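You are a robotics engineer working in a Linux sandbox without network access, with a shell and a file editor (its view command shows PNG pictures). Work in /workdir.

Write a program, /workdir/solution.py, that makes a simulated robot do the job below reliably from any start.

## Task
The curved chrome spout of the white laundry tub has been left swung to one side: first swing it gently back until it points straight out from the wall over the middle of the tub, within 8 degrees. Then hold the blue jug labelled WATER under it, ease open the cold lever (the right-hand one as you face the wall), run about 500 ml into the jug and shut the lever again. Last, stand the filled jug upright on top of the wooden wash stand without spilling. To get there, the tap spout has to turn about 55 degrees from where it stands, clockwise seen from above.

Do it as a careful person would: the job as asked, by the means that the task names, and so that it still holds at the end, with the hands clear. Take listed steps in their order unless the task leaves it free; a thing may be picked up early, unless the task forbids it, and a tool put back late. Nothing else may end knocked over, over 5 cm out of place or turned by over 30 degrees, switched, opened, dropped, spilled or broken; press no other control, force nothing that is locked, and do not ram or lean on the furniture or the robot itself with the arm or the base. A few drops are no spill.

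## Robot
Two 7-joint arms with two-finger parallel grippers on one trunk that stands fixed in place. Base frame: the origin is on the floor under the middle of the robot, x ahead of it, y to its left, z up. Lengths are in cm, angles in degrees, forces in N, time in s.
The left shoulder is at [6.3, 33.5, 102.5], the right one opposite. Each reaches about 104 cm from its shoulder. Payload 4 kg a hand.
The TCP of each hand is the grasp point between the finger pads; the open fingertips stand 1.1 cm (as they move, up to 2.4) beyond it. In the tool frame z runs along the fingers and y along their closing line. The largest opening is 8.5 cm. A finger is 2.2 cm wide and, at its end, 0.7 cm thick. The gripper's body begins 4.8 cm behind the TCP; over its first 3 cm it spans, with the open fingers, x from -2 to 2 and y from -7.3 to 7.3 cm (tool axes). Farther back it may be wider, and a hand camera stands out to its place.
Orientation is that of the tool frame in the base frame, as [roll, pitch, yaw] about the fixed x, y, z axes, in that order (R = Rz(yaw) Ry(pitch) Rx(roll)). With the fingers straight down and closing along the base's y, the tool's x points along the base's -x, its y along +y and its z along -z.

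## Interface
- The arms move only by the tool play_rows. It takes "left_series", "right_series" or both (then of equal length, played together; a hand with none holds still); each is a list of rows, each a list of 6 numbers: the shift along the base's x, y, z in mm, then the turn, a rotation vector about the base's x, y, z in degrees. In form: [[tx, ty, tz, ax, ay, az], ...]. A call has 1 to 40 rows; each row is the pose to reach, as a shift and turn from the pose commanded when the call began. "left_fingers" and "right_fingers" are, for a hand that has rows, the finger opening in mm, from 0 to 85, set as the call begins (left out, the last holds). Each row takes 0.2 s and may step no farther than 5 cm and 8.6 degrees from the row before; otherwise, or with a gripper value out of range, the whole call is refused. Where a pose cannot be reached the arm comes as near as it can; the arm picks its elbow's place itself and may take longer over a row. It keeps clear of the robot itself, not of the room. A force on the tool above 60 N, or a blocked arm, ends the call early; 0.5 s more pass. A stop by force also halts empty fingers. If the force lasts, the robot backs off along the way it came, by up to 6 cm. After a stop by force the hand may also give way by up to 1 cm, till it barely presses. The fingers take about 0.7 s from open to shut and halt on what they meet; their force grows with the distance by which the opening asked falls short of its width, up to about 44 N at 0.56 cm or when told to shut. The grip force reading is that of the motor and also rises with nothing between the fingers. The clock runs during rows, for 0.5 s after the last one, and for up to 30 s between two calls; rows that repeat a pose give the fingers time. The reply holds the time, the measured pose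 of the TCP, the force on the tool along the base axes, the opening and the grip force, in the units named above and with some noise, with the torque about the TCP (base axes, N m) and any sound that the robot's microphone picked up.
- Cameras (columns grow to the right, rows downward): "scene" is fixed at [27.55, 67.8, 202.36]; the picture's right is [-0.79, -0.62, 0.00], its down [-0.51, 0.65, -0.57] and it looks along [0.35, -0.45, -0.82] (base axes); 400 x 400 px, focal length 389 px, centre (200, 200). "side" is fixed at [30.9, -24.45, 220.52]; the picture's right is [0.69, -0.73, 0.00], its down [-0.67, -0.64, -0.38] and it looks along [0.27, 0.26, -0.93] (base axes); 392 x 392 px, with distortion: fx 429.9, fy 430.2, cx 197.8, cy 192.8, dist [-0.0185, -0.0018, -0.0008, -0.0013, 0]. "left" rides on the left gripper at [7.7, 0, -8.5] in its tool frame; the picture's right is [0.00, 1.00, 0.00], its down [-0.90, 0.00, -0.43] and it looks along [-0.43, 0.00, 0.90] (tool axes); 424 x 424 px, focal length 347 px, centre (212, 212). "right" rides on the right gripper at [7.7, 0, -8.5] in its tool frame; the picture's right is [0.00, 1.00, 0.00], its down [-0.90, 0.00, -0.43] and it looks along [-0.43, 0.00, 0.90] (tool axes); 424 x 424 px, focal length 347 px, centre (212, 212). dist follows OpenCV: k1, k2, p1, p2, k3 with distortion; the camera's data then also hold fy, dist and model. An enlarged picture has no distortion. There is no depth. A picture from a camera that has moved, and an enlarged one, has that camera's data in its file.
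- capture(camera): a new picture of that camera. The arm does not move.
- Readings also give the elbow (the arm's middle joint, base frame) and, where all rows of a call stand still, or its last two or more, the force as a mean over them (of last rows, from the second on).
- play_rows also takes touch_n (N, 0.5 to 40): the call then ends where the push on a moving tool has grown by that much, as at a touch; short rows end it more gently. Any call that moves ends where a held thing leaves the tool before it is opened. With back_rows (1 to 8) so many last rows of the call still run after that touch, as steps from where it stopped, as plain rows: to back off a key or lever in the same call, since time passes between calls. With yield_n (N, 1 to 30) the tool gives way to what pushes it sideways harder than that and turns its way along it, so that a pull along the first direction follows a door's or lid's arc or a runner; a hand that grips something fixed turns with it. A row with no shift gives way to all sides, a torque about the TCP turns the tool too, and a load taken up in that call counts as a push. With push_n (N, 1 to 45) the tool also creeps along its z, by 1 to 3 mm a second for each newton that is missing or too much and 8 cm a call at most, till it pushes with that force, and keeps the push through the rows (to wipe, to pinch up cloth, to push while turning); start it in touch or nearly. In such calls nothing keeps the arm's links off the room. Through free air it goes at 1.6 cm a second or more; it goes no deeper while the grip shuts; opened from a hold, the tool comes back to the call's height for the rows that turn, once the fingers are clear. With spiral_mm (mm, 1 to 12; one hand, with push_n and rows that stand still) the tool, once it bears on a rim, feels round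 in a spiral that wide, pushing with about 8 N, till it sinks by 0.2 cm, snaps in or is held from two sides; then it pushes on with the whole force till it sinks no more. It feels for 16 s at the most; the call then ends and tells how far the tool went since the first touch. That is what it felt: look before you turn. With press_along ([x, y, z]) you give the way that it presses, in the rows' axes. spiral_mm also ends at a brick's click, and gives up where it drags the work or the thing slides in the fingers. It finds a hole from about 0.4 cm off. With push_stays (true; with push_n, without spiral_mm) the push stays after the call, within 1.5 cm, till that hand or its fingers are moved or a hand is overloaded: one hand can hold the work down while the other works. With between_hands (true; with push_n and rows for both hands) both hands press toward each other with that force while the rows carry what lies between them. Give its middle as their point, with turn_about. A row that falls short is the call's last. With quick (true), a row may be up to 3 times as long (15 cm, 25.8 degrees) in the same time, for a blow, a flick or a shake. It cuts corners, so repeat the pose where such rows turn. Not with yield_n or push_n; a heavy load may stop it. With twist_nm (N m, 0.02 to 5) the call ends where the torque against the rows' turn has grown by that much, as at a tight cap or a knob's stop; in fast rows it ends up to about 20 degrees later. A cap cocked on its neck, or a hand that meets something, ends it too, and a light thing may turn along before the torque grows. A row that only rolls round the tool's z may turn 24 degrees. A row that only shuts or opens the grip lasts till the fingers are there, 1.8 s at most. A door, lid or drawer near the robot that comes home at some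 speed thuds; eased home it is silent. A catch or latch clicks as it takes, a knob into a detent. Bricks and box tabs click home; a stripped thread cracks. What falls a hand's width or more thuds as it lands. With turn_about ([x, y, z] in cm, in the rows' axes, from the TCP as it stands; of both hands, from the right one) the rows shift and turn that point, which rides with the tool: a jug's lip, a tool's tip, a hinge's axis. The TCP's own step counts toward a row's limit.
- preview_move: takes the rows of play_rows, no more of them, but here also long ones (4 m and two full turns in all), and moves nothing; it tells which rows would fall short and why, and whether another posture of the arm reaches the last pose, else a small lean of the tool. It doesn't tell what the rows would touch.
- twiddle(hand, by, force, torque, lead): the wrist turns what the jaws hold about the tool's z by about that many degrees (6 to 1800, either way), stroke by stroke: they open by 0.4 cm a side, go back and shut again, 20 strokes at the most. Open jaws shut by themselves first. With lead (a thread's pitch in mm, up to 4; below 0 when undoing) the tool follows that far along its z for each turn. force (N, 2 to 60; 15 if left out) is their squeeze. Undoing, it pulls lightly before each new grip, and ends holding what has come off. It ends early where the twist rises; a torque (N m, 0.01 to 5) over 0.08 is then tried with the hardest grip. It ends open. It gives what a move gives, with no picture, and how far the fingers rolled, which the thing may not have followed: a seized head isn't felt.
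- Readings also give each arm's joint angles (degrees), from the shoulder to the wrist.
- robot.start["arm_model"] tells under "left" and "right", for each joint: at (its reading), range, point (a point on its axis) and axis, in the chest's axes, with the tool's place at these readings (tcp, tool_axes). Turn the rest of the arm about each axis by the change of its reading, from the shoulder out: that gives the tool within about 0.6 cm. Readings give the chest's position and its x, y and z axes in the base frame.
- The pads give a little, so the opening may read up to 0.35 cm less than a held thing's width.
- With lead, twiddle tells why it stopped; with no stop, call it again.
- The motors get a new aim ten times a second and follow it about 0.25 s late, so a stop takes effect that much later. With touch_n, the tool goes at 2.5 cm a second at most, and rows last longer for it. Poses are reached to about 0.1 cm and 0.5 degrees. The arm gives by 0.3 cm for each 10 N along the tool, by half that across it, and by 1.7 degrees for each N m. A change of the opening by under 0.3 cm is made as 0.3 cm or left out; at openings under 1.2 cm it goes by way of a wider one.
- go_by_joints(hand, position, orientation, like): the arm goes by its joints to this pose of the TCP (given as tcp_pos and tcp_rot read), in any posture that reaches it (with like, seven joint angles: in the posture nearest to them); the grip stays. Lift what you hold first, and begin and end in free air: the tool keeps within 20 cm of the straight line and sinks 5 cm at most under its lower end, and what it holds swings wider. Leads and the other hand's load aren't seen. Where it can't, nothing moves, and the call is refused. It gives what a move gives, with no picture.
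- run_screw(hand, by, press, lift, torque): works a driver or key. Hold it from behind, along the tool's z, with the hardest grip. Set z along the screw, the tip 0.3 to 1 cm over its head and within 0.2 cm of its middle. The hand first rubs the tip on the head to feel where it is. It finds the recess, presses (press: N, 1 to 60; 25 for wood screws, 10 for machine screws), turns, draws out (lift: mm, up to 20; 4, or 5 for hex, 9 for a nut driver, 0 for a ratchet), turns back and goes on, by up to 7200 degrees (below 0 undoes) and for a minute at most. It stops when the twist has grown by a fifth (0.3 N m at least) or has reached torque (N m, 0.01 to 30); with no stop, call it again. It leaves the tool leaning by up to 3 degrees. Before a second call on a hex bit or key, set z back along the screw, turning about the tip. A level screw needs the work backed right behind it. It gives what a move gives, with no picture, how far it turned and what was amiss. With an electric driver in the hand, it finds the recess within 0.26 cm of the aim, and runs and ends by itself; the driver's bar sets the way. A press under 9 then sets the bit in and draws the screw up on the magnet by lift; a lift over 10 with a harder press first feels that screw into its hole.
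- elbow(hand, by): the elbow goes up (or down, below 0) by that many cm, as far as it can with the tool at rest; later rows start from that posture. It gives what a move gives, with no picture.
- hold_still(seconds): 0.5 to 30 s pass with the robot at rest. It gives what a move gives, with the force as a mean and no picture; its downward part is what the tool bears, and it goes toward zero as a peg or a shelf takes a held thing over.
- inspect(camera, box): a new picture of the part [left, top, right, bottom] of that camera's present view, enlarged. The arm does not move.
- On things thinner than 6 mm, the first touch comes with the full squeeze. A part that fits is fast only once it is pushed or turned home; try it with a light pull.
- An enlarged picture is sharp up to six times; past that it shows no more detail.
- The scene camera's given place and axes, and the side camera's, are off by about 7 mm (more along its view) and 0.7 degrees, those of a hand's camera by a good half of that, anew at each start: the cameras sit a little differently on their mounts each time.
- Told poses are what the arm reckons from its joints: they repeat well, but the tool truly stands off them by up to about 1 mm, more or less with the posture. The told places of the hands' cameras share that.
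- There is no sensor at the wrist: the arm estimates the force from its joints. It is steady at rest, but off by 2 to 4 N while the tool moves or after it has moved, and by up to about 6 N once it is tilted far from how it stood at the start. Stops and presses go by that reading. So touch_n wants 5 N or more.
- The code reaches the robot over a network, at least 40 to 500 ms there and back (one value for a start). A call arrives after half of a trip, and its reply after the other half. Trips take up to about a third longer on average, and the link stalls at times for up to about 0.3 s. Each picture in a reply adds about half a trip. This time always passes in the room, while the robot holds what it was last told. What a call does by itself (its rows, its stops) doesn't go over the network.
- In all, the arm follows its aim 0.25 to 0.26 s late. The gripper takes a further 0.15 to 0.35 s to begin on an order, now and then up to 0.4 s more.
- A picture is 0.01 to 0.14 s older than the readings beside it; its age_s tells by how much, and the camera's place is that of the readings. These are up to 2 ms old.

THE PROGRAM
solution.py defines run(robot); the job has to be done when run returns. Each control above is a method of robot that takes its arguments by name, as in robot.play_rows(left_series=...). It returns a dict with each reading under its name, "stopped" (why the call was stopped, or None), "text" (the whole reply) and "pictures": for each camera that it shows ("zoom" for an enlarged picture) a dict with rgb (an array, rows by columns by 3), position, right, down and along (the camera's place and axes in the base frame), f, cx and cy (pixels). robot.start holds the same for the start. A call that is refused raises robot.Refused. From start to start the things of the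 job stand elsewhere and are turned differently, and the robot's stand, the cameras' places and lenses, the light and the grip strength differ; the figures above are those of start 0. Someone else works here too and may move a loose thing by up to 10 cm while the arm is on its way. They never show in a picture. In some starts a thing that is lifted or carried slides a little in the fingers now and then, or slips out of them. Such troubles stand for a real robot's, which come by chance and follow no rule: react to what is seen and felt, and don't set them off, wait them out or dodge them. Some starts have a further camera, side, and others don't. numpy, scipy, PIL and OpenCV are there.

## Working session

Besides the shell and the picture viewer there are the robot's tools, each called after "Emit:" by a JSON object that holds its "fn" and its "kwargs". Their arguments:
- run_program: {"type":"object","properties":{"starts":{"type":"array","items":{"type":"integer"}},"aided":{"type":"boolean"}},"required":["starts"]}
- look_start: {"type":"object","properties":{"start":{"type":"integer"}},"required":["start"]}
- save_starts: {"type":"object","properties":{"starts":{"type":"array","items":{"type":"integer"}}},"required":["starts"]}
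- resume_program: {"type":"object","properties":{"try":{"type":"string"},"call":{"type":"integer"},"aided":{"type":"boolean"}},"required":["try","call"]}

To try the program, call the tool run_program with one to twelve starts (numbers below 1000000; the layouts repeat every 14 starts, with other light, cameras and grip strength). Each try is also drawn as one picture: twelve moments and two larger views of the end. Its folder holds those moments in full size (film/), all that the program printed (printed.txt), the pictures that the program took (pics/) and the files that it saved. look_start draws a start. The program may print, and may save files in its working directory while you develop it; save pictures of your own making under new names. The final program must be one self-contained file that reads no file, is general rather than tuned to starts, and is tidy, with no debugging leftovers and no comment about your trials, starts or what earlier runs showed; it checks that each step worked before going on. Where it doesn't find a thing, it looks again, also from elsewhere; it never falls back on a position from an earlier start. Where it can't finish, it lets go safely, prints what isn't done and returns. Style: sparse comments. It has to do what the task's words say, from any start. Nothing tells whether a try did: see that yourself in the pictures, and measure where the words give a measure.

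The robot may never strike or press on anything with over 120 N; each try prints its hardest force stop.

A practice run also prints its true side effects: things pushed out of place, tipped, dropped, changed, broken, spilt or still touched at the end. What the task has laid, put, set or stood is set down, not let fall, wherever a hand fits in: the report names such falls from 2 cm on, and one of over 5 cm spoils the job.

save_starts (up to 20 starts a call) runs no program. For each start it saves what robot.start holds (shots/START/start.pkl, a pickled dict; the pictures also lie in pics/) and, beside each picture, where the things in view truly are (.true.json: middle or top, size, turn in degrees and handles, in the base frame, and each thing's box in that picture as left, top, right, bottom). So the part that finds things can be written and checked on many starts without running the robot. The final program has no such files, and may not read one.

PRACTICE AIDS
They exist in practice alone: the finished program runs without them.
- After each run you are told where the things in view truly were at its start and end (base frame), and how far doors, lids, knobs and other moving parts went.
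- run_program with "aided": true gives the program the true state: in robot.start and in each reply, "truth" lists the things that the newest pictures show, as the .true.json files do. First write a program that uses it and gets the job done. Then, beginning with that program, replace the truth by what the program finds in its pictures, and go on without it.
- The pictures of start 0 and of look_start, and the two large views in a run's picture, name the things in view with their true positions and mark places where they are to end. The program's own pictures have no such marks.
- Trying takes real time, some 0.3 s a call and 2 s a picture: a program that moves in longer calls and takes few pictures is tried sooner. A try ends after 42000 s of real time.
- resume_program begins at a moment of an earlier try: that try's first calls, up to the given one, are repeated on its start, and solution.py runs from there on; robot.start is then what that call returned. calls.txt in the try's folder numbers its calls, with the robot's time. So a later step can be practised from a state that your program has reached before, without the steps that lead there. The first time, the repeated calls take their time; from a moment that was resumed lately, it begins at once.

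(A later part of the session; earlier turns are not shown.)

Emit:
{"fn": "run_program", "kwargs": {"starts": [140,141,142,143,144,145,147,148,149,151,152,153]}}

```text
start 140: the program ran to its end; ended at 158 s after 71 calls; force stops 0; side effects: none; picture: runs/012_start140/film.png
truly, at the start (base frame, cm): tap spout middle [83.7, -16.4, 113.0], turned to 55.0 degrees (shut 0.0, open 60.0); water jug middle [47.5, 45.8, 97.0], turned 43.0 degrees; wash stand top [66.0, 43.0, 90.0], turned -90.0 degrees; wash sponge middle [49.0, 32.0, 91.8]
truly, at the end (base frame, cm): tap spout middle [80.4, -9.9, 113.0], turned to -0.5 degrees (shut 0.0, open 60.0); water jug middle [64.3, 45.1, 97.0], turned 44.0 degrees; wash stand top [66.0, 43.0, 90.0], turned -90.0 degrees; cold tap middle [88.2, -16.4, 93.1], turned to -0.0 degrees (shut 0.0, open 85.0); hand cleaner pump middle [81.1, 32.0, 110.6], slid to -0.0 (shut 0.0, open 2.2); hardware tin middle [86.7, 55.6, 135.0], turned -91.0 degrees; wash sponge middle [49.0, 32.0, 91.8]; safety goggles middle [88.4, 32.9, 142.7], turned 90.0 degrees; hot tap middle [88.2, -3.6, 93.1], turned to 0.0 degrees (shut 0.0, open 85.0); muddy hub cover middle [49.0, 62.9, 91.6], turned -90.0 degrees; hardware tin middle [87.2, 67.3, 135.0], turned -93.0 degrees; hand cleaner bottle middle [84.0, 32.0, 98.5], turned -90.0 degrees
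truly, parts that move: tap spout turns from 0 (shut) to 60 (open) degrees: 55 at the start, -0.5 to 55 on the way, -0.5 at the end; hand cleaner pump slides from 0 (shut) to 22 (open) mm: -0 at the start, -0 to -0 on the way, -0 at the end; cold tap turns from 0 (shut) to 85 (open) degrees: -0 at the start, -0 to 29.9 on the way, -0 at the end; hot tap turns from 0 (shut) to 85 (open) degrees: 0 at the start, 0 to 0 on the way, 0 at the end
The jug stands on the wash stand; its water line shows about 508 ml.

start 141: the program ran to its end; ended at 178 s after 84 calls; force stops 0; side effects: none; picture: runs/012_start141/film.png
truly, at the start (base frame, cm): tap spout middle [78.7, -21.4, 113.0], turned to 55.0 degrees (shut 0.0, open 60.0); water jug middle [82.1, 45.0, 97.0], turned -64.0 degrees; wash stand top [61.0, 38.0, 90.0], turned -90.0 degrees; wash sponge middle [44.0, 27.0, 91.8]; hand cleaner pump middle [76.1, 27.0, 110.6], slid to -0.0 (shut 0.0, open 2.2)
truly, at the end (base frame, cm): tap spout middle [75.4, -14.7, 113.0], turned to -2.1 degrees (shut 0.0, open 60.0); water jug middle [61.9, 38.8, 97.0], turned -128.0 degrees; wash stand top [61.0, 38.0, 90.0], turned -90.0 degrees; cold tap middle [83.2, -21.4, 93.1], turned to -0.0 degrees (shut 0.0, open 85.0); hand cleaner pump middle [76.1, 27.0, 110.6], slid to -0.0 (shut 0.0, open 2.2); hardware tin middle [81.7, 50.6, 135.0], turned -91.0 degrees; wash sponge middle [44.0, 27.0, 91.8]; safety goggles middle [83.4, 27.8, 142.7], turned 90.0 degrees; hot tap middle [83.2, -8.7, 93.1], turned to 0.0 degrees (shut 0.0, open 85.0); muddy hub cover middle [44.0, 59.5, 91.6], turned -90.0 degrees; hardware tin middle [82.2, 62.3, 135.0], turned -93.0 degrees; hand cleaner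 bottle middle [79.0, 27.0, 98.5], turned -90.0 degrees
truly, parts that move: tap spout turns from 0 (shut) to 60 (open) degrees: 55 at the start, -2.1 to 55 on the way, -2.1 at the end; hand cleaner pump slides from 0 (shut) to 22 (open) mm: -0 at the start, -0 to -0 on the way, -0 at the end; cold tap turns from 0 (shut) to 85 (open) degrees: -0 at the start, -0 to 30.3 on the way, -0 at the end; hot tap turns from 0 (shut) to 85 (open) degrees: 0 at the start, 0 to 0 on the way, 0 at the end; spray bottle trigger turns from 0 (shut) to 20 (open) degrees: -0 at the start, -0 to -0 on the way, -0 at the end
The jug stands on the wash stand; its water line shows about 524 ml.

start 142: the program ran to its end; ended at 157 s after 70 calls; force stops 0; side effects: none; picture: runs/012_start142/film.png
truly, at the start (base frame, cm): tap spout middle [88.7, -21.4, 113.0], turned to 55.0 degrees (shut 0.0, open 60.0); water jug middle [75.8, 25.9, 97.0], turned -109.0 degrees; wash stand top [71.0, 38.0, 90.0], turned -90.0 degrees; wash sponge middle [54.0, 27.0, 91.8]
truly, at the end (base frame, cm): tap spout middle [85.4, -15.0, 113.0], turned to 0.3 degrees (shut 0.0, open 60.0); water jug middle [71.0, 32.4, 97.0], turned -109.0 degrees; wash stand top [71.0, 38.0, 90.0], turned -90.0 degrees; cold tap middle [93.2, -21.4, 93.1], turned to -0.0 degrees (shut 0.0, open 85.0); hand cleaner pump middle [86.1, 27.0, 110.6], slid to -0.0 (shut 0.0, open 2.2); hardware tin middle [91.7, 50.6, 135.0], turned -91.0 degrees; wash sponge middle [54.0, 27.0, 91.8]; safety goggles middle [93.4, 27.9, 142.7], turned 90.0 degrees; muddy hub cover middle [54.0, 50.3, 91.6], turned -90.0 degrees; hot tap middle [93.2, -8.6, 93.1], turned to 0.0 degrees (shut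 0.0, open 85.0); hardware tin middle [92.2, 62.3, 135.0], turned -93.0 degrees; hand cleaner bottle middle [89.0, 27.0, 98.5], turned -90.0 degrees
truly, parts that move: tap spout turns from 0 (shut) to 60 (open) degrees: 55 at the start, 0.3 to 55 on the way, 0.3 at the end; hand cleaner pump slides from 0 (shut) to 22 (open) mm: -0 at the start, -0 to -0 on the way, -0 at the end; cold tap turns from 0 (shut) to 85 (open) degrees: -0 at the start, -0 to 29.8 on the way, -0 at the end; hot tap turns from 0 (shut) to 85 (open) degrees: 0 at the start, 0 to 0 on the way, 0 at the end
The jug stands on the wash stand; its water line shows about 496 ml.

start 143: the program ran to its end; ended at 150 s after 71 calls; force stops 0; side effects: none; picture: runs/012_start143/film.png
truly, at the start (base frame, cm): tap spout middle [78.7, -16.4, 113.0], turned to 55.0 degrees (shut 0.0, open 60.0); water jug middle [55.3, 33.2, 97.0], turned -61.0 degrees; wash stand top [61.0, 43.0, 90.0], turned -90.0 degrees; wash sponge middle [44.0, 32.0, 91.8]; muddy hub cover middle [44.0, 48.9, 91.6], turned -90.0 degrees
truly, at the end (base frame, cm): tap spout middle [75.4, -9.9, 113.0], turned to -1.0 degrees (shut 0.0, open 60.0); water jug middle [62.7, 44.2, 97.0], turned -68.0 degrees; wash stand top [61.0, 43.0, 90.0], turned -90.0 degrees; cold tap middle [83.2, -16.4, 93.1], turned to -0.0 degrees (shut 0.0, open 85.0); hand cleaner pump middle [76.1, 32.0, 110.6], slid to -0.0 (shut 0.0, open 2.2); wash sponge middle [44.0, 32.0, 91.8]; muddy hub cover middle [44.0, 48.9, 91.6], turned -90.0 degrees; hardware tin middle [81.7, 55.6, 135.0], turned -91.0 degrees; safety goggles middle [83.4, 32.8, 142.7], turned 90.0 degrees; hot tap middle [83.2, -3.7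, 93.1], turned to 0.0 degrees (shut 0.0, open 85.0)
truly, parts that move: tap spout turns from 0 (shut) to 60 (open) degrees: 55 at the start, -1 to 55 on the way, -1 at the end; hand cleaner pump slides from 0 (shut) to 22 (open) mm: -0 at the start, -0 to -0 on the way, -0 at the end; cold tap turns from 0 (shut) to 85 (open) degrees: -0 at the start, -0 to 30.1 on the way, -0 at the end; hot tap turns from 0 (shut) to 85 (open) degrees: 0 at the start, 0 to 0 on the way, 0 at the end
The jug stands on the wash stand; its water line shows about 496 ml.

start 144: the program ran to its end; ended at 183 s after 73 calls; force stops 0; side effects: none; picture: runs/012_start144/film.png
truly, at the start (base frame, cm): tap spout middle [88.7, -21.4, 113.0], turned to 55.0 degrees (shut 0.0, open 60.0); water jug middle [76.3, 24.3, 97.0], turned 170.0 degrees; wash stand top [71.0, 38.0, 90.0], turned -90.0 degrees; wash sponge middle [54.0, 27.0, 91.8]
truly, at the end (base frame, cm): tap spout middle [85.4, -15.0, 113.0], turned to -0.2 degrees (shut 0.0, open 60.0); water jug middle [72.4, 38.4, 97.0], turned -172.0 degrees; wash stand top [71.0, 38.0, 90.0], turned -90.0 degrees; cold tap middle [93.2, -21.4, 93.1], turned to -0.0 degrees (shut 0.0, open 85.0); hand cleaner pump middle [86.1, 27.0, 110.6], slid to -0.0 (shut 0.0, open 2.2); wash sponge middle [54.0, 27.0, 91.8]; hardware tin middle [91.7, 50.6, 135.0], turned -91.0 degrees; muddy hub cover middle [54.0, 45.5, 91.6], turned -90.0 degrees; safety goggles middle [93.4, 27.8, 142.7], turned 90.0 degrees; hot tap middle [93.2, -8.7, 93.1], turned to 0.0 degrees (shut 0.0, open 85.0); hand cleaner bottle middle [89.0, 27.0, 98.5], turned -90.0 degrees
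truly, parts that move: tap spout turns from 0 (shut) to 60 (open) degrees: 55 at the start, -0.2 to 55 on the way, -0.2 at the end; hand cleaner pump slides from 0 (shut) to 22 (open) mm: -0 at the start, -0 to -0 on the way, -0 at the end; cold tap turns from 0 (shut) to 85 (open) degrees: -0 at the start, -0 to 30 on the way, -0 at the end; hot tap turns from 0 (shut) to 85 (open) degrees: 0 at the start, 0 to 0 on the way, 0 at the end
The jug stands on the wash stand; its water line shows about 524 ml.

start 145: the program ran to its end; ended at 158 s after 71 calls; force stops 0; side effects: none; picture: runs/012_start145/film.png
truly, at the start (base frame, cm): tap spout middle [78.7, -21.4, 113.0], turned to 55.0 degrees (shut 0.0, open 60.0); water jug middle [73.3, 44.9, 97.0], turned 119.0 degrees; wash stand top [61.0, 38.0, 90.0], turned -90.0 degrees; wash sponge middle [44.0, 27.0, 91.8]; muddy hub cover middle [48.6, 41.0, 91.6], turned -90.0 degrees; hand cleaner pump middle [76.1, 27.0, 110.6], slid to -0.0 (shut 0.0, open 2.2)
truly, at the end (base frame, cm): tap spout middle [75.4, -14.9, 113.0], turned to -1.0 degrees (shut 0.0, open 60.0); water jug middle [67.8, 43.7, 97.0], turned 120.0 degrees; wash stand top [61.0, 38.0, 90.0], turned -90.0 degrees; cold tap middle [83.2, -21.4, 93.1], turned to -0.0 degrees (shut 0.0, open 85.0); hand cleaner pump middle [76.1, 27.0, 110.6], slid to -0.0 (shut 0.0, open 2.2); muddy hub cover middle [48.6, 41.0, 91.6], turned -90.0 degrees; hardware tin middle [81.7, 50.6, 135.0], turned -91.0 degrees; wash sponge middle [44.0, 27.0, 91.8]; safety goggles middle [83.4, 27.8, 142.7], turned 90.0 degrees; hot tap middle [83.2, -8.7, 93.1], turned to 0.0 degrees (shut 0.0, open 85.0); hardware tin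 middle [82.2, 62.3, 135.0], turned -93.0 degrees; hand cleaner bottle middle [79.0, 27.0, 98.5], turned -90.0 degrees
truly, parts that move: tap spout turns from 0 (shut) to 60 (open) degrees: 55 at the start, -1 to 55 on the way, -1 at the end; hand cleaner pump slides from 0 (shut) to 22 (open) mm: -0 at the start, -0 to -0 on the way, -0 at the end; cold tap turns from 0 (shut) to 85 (open) degrees: -0 at the start, -0 to 29.9 on the way, -0 at the end; hot tap turns from 0 (shut) to 85 (open) degrees: 0 at the start, 0 to 0 on the way, 0 at the end
The jug stands on the wash stand; its water line shows about 480 ml.

start 147: the program ran to its end; ended at 184 s after 75 calls; force stops 0; side effects: none; picture: runs/012_start147/film.png
truly, at the start (base frame, cm): tap spout middle [78.7, -21.4, 113.0], turned to 55.0 degrees (shut 0.0, open 60.0); water jug middle [75.1, 55.3, 97.0], turned -65.0 degrees; wash stand top [61.0, 38.0, 90.0], turned -90.0 degrees; wash sponge middle [44.0, 27.0, 91.8]; hand cleaner pump middle [76.1, 27.0, 110.6], slid to -0.0 (shut 0.0, open 2.2)
truly, at the end (base frame, cm): tap spout middle [75.4, -15.2, 113.0], turned to 1.1 degrees (shut 0.0, open 60.0); water jug middle [62.6, 38.9, 97.0], turned -74.0 degrees; wash stand top [61.0, 38.0, 90.0], turned -90.0 degrees; cold tap middle [83.2, -21.4, 93.1], turned to -0.0 degrees (shut 0.0, open 85.0); hand cleaner pump middle [76.1, 27.0, 110.6], slid to -0.0 (shut 0.0, open 2.2); hardware tin middle [81.7, 50.6, 135.0], turned -91.0 degrees; safety goggles middle [83.4, 27.8, 142.7], turned 90.0 degrees; wash sponge middle [44.0, 27.0, 91.8]; hot tap middle [83.2, -8.7, 93.1], turned to 0.0 degrees (shut 0.0, open 85.0); muddy hub cover middle [44.0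, 52.1, 91.6], turned -90.0 degrees; hardware tin middle [82.2, 62.3, 135.0], turned -93.0 degrees; hand cleaner bottle middle [79.0, 27.0, 98.5], turned -90.0 degrees
truly, parts that move: tap spout turns from 0 (shut) to 60 (open) degrees: 55 at the start, 1.1 to 55 on the way, 1.1 at the end; hand cleaner pump slides from 0 (shut) to 22 (open) mm: -0 at the start, -0 to -0 on the way, -0 at the end; cold tap turns from 0 (shut) to 85 (open) degrees: -0 at the start, -0 to 29.3 on the way, -0 at the end; hot tap turns from 0 (shut) to 85 (open) degrees: 0 at the start, 0 to 0 on the way, 0 at the end; spray bottle trigger turns from 0 (shut) to 20 (open) degrees: -0 at the start, -0 to -0 on the way, -0 at the end
The jug stands on the wash stand; its water line shows about 524 ml.

start 148: the program ran to its end; ended at 163 s after 70 calls; force stops 0; side effects: none; picture: runs/012_start148/film.png
truly, at the start (base frame, cm): tap spout middle [83.7, -21.4, 113.0], turned to 55.0 degrees (shut 0.0, open 60.0); water jug middle [66.7, 47.1, 97.0], turned -162.0 degrees; wash stand top [66.0, 38.0, 90.0], turned -90.0 degrees; wash sponge middle [49.0, 27.0, 91.8]
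truly, at the end (base frame, cm): tap spout middle [80.4, -15.0, 113.0], turned to -0.3 degrees (shut 0.0, open 60.0); water jug middle [65.6, 39.2, 97.0], turned -171.0 degrees; wash stand top [66.0, 38.0, 90.0], turned -90.0 degrees; cold tap middle [88.2, -21.4, 93.1], turned to -0.0 degrees (shut 0.0, open 85.0); hand cleaner pump middle [81.1, 27.0, 110.6], slid to -0.0 (shut 0.0, open 2.2); wash sponge middle [49.0, 27.0, 91.8]; hardware tin middle [86.7, 50.6, 135.0], turned -91.0 degrees; safety goggles middle [88.4, 27.8, 142.7], turned 90.0 degrees; hot tap middle [88.2, -8.7, 93.1], turned to 0.0 degrees (shut 0.0, open 85.0); muddy hub cover middle [49.0, 52.5, 91.6], turned -90.0 degrees; hardware tin middle [87.2, 62.3, 135.0], turned -93.0 degrees; hand cleaner bottle middle [84.0, 27.0, 98.5], turned -90.0 degrees
truly, parts that move: tap spout turns from 0 (shut) to 60 (open) degrees: 55 at the start, -0.3 to 55 on the way, -0.3 at the end; hand cleaner pump slides from 0 (shut) to 22 (open) mm: -0 at the start, -0 to -0 on the way, -0 at the end; cold tap turns from 0 (shut) to 85 (open) degrees: -0 at the start, -0 to 30.4 on the way, -0 at the end; hot tap turns from 0 (shut) to 85 (open) degrees: 0 at the start, 0 to 0 on the way, 0 at the end
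The jug stands on the wash stand; its water line shows about 524 ml.

start 149: the program ran to its end; ended at 176 s after 69 calls; force stops 0; side effects: none; picture: runs/012_start149/film.png
truly, at the start (base frame, cm): tap spout middle [78.7, -21.4, 113.0], turned to 55.0 degrees (shut 0.0, open 60.0); water jug middle [67.3, 42.2, 97.0], turned 75.0 degrees; wash stand top [61.0, 38.0, 90.0], turned -90.0 degrees; wash sponge middle [44.0, 27.0, 91.8]; muddy hub cover middle [44.0, 45.1, 91.6], turned -90.0 degrees; hand cleaner pump middle [76.1, 27.0, 110.6], slid to -0.0 (shut 0.0, open 2.2)
truly, at the end (base frame, cm): tap spout middle [75.4, -15.1, 113.0], turned to 0.6 degrees (shut 0.0, open 60.0); water jug middle [62.9, 38.4, 97.0], turned 75.0 degrees; wash stand top [61.0, 38.0, 90.0], turned -90.0 degrees; cold tap middle [83.2, -21.4, 93.1], turned to -0.0 degrees (shut 0.0, open 85.0); hand cleaner pump middle [76.1, 27.0, 110.6], slid to -0.0 (shut 0.0, open 2.2); hardware tin middle [81.7, 50.6, 135.0], turned -91.0 degrees; wash sponge middle [44.0, 27.0, 91.8]; safety goggles middle [83.4, 27.8, 142.7], turned 90.0 degrees; muddy hub cover middle [44.0, 45.1, 91.6], turned -90.0 degrees; hot tap middle [83.2, -8.7, 93.1], turned to 0.0 degrees (shut 0.0, open 85.0); hardware tin middle [82.2, 62.3, 135.0], turned -93.0 degrees; hand cleaner bottle middle [79.0, 27.0, 98.5], turned -90.0 degrees
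truly, parts that move: tap spout turns from 0 (shut) to 60 (open) degrees: 55 at the start, 0.6 to 55 on the way, 0.6 at the end; hand cleaner pump slides from 0 (shut) to 22 (open) mm: -0 at the start, -0 to -0 on the way, -0 at the end; cold tap turns from 0 (shut) to 85 (open) degrees: -0 at the start, -0 to 30.2 on the way, -0 at the end; hot tap turns from 0 (shut) to 85 (open) degrees: 0 at the start, 0 to 0 on the way, 0 at the end
The jug stands on the wash stand; its water line shows about 500 ml.

start 151: the program ran to its end; ended at 160 s after 68 calls; force stops 0; side effects: none; picture: runs/012_start151/film.png
truly, at the start (base frame, cm): tap spout middle [83.7, -21.4, 113.0], turned to 55.0 degrees (shut 0.0, open 60.0); water jug middle [68.5, 28.7, 97.0], turned 151.0 degrees; wash stand top [66.0, 38.0, 90.0], turned -90.0 degrees; wash sponge middle [49.0, 27.0, 91.8]
truly, at the end (base frame, cm): tap spout middle [80.4, -14.9, 113.0], turned to -1.0 degrees (shut 0.0, open 60.0); water jug middle [66.7, 38.8, 97.0], turned 151.0 degrees; wash stand top [66.0, 38.0, 90.0], turned -90.0 degrees; cold tap middle [88.2, -21.4, 93.1], turned to -0.0 degrees (shut 0.0, open 85.0); hot tap middle [88.2, -8.7, 93.1], turned to 0.0 degrees (shut 0.0, open 85.0); hand cleaner pump middle [81.1, 27.0, 110.6], slid to -0.0 (shut 0.0, open 2.2); hardware tin middle [86.7, 50.6, 135.0], turned -91.0 degrees; plug middle [87.9, 7.0, 87.3], turned -90.0 degrees; safety goggles middle [88.4, 27.8, 142.7], turned 90.0 degrees; wash sponge middle [49.0, 27.0, 91.8]; muddy hub cover middle [49.0, 54.0, 91.6], turned -90.0 degrees; hardware tin middle [87.2, 62.3, 135.0], turned -93.0 degrees; hand cleaner bottle middle [84.0, 27.0, 98.5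], turned -90.0 degrees
truly, parts that move: tap spout turns from 0 (shut) to 60 (open) degrees: 55 at the start, -1 to 55 on the way, -1 at the end; hand cleaner pump slides from 0 (shut) to 22 (open) mm: -0 at the start, -0 to -0 on the way, -0 at the end; cold tap turns from 0 (shut) to 85 (open) degrees: -0 at the start, -0 to 29.8 on the way, -0 at the end; hot tap turns from 0 (shut) to 85 (open) degrees: 0 at the start, 0 to 0 on the way, 0 at the end
Stopped: a pose is out of reach. Not done: run the water into the jug; stand the filled jug on the wash stand.

start 152: the program ran to its end; ended at 200 s after 90 calls; force stops 0; side effects: none; picture: runs/012_start152/film.png
truly, at the start (base frame, cm): tap spout middle [83.7, -21.4, 113.0], turned to 55.0 degrees (shut 0.0, open 60.0); water jug middle [77.6, 42.6, 97.0], turned -145.0 degrees; wash stand top [66.0, 38.0, 90.0], turned -90.0 degrees; wash sponge middle [49.0, 27.0, 91.8]
truly, at the end (base frame, cm): tap spout middle [80.4, -14.9, 113.0], turned to -1.0 degrees (shut 0.0, open 60.0); water jug middle [66.3, 38.9, 97.0], turned -154.0 degrees; wash stand top [66.0, 38.0, 90.0], turned -90.0 degrees; cold tap middle [88.2, -21.4, 93.1], turned to -0.0 degrees (shut 0.0, open 85.0); hand cleaner pump middle [81.1, 27.0, 110.6], slid to -0.0 (shut 0.0, open 2.2); hardware tin middle [86.7, 50.6, 135.0], turned -91.0 degrees; wash sponge middle [49.0, 27.0, 91.8]; safety goggles middle [88.4, 27.8, 142.7], turned 90.0 degrees; muddy hub cover middle [49.0, 48.8, 91.6], turned -90.0 degrees; hot tap middle [88.2, -8.7, 93.1], turned to 0.0 degrees (shut 0.0, open 85.0); hardware tin middle [87.2, 62.3, 135.0], turned -93.0 degrees; hand cleaner bottle middle [84.0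, 27.0, 98.5], turned -90.0 degrees
truly, parts that move: tap spout turns from 0 (shut) to 60 (open) degrees: 55 at the start, -1 to 55 on the way, -1 at the end; hand cleaner pump slides from 0 (shut) to 22 (open) mm: -0 at the start, -0 to -0 on the way, -0 at the end; cold tap turns from 0 (shut) to 85 (open) degrees: -0 at the start, -0 to 29.7 on the way, -0 at the end; hot tap turns from 0 (shut) to 85 (open) degrees: 0 at the start, 0 to 0 on the way, 0 at the end
The jug stands on the wash stand; its water line shows about 524 ml.

start 153: the program ran to its end; ended at 92 s after 38 calls; force stops 0; side effects: none; picture: runs/012_start153/film.png
truly, at the start (base frame, cm): tap spout middle [73.7, -21.4, 113.0], turned to 55.0 degrees (shut 0.0, open 60.0); water jug middle [76.7, 44.7, 97.0], turned -30.0 degrees; wash stand top [56.0, 38.0, 90.0], turned -90.0 degrees; wash sponge middle [39.0, 27.0, 91.8]; hand cleaner pump middle [71.1, 27.0, 110.6], slid to -0.0 (shut 0.0, open 2.2); muddy hub cover middle [39.0, 47.3, 91.6], turned -90.0 degrees
truly, at the end (base frame, cm): tap spout middle [74.0, -21.6, 113.0], turned to 57.2 degrees (shut 0.0, open 60.0); water jug middle [76.7, 44.7, 97.0], turned -30.0 degrees; wash stand top [56.0, 38.0, 90.0], turned -90.0 degrees; hand cleaner pump middle [71.1, 27.0, 110.6], slid to -0.0 (shut 0.0, open 2.2); cold tap middle [78.2, -21.4, 93.1], turned to -0.0 degrees (shut 0.0, open 85.0); hot tap middle [78.2, -8.7, 93.1], turned to 0.0 degrees (shut 0.0, open 85.0); wash sponge middle [39.0, 27.0, 91.8]; muddy hub cover middle [39.0, 47.3, 91.6], turned -90.0 degrees; hardware tin middle [76.7, 50.6, 135.0], turned -91.0 degrees; safety goggles middle [78.4, 27.8, 142.7],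 turned 90.0 degrees; hand cleaner bottle middle [74.0, 27.0, 98.5], turned -90.0 degrees; hardware tin middle [77.2, 62.3, 135.0], turned -93.0 degrees
truly, parts that move: tap spout turns from 0 (shut) to 60 (open) degrees: 55 at the start, 55 to 57.2 on the way, 57.2 at the end; hand cleaner pump slides from 0 (shut) to 22 (open) mm: -0 at the start, -0 to -0 on the way, -0 at the end; cold tap turns from 0 (shut) to 85 (open) degrees: -0 at the start, -0 to -0 on the way, -0 at the end; hot tap turns from 0 (shut) to 85 (open) degrees: 0 at the start, 0 to 0 on the way, 0 at the end
Stopped: the spout still stands at 8 degrees. Not done: swing the spout straight; run the water into the jug; stand the filled jug on the wash stand.
```

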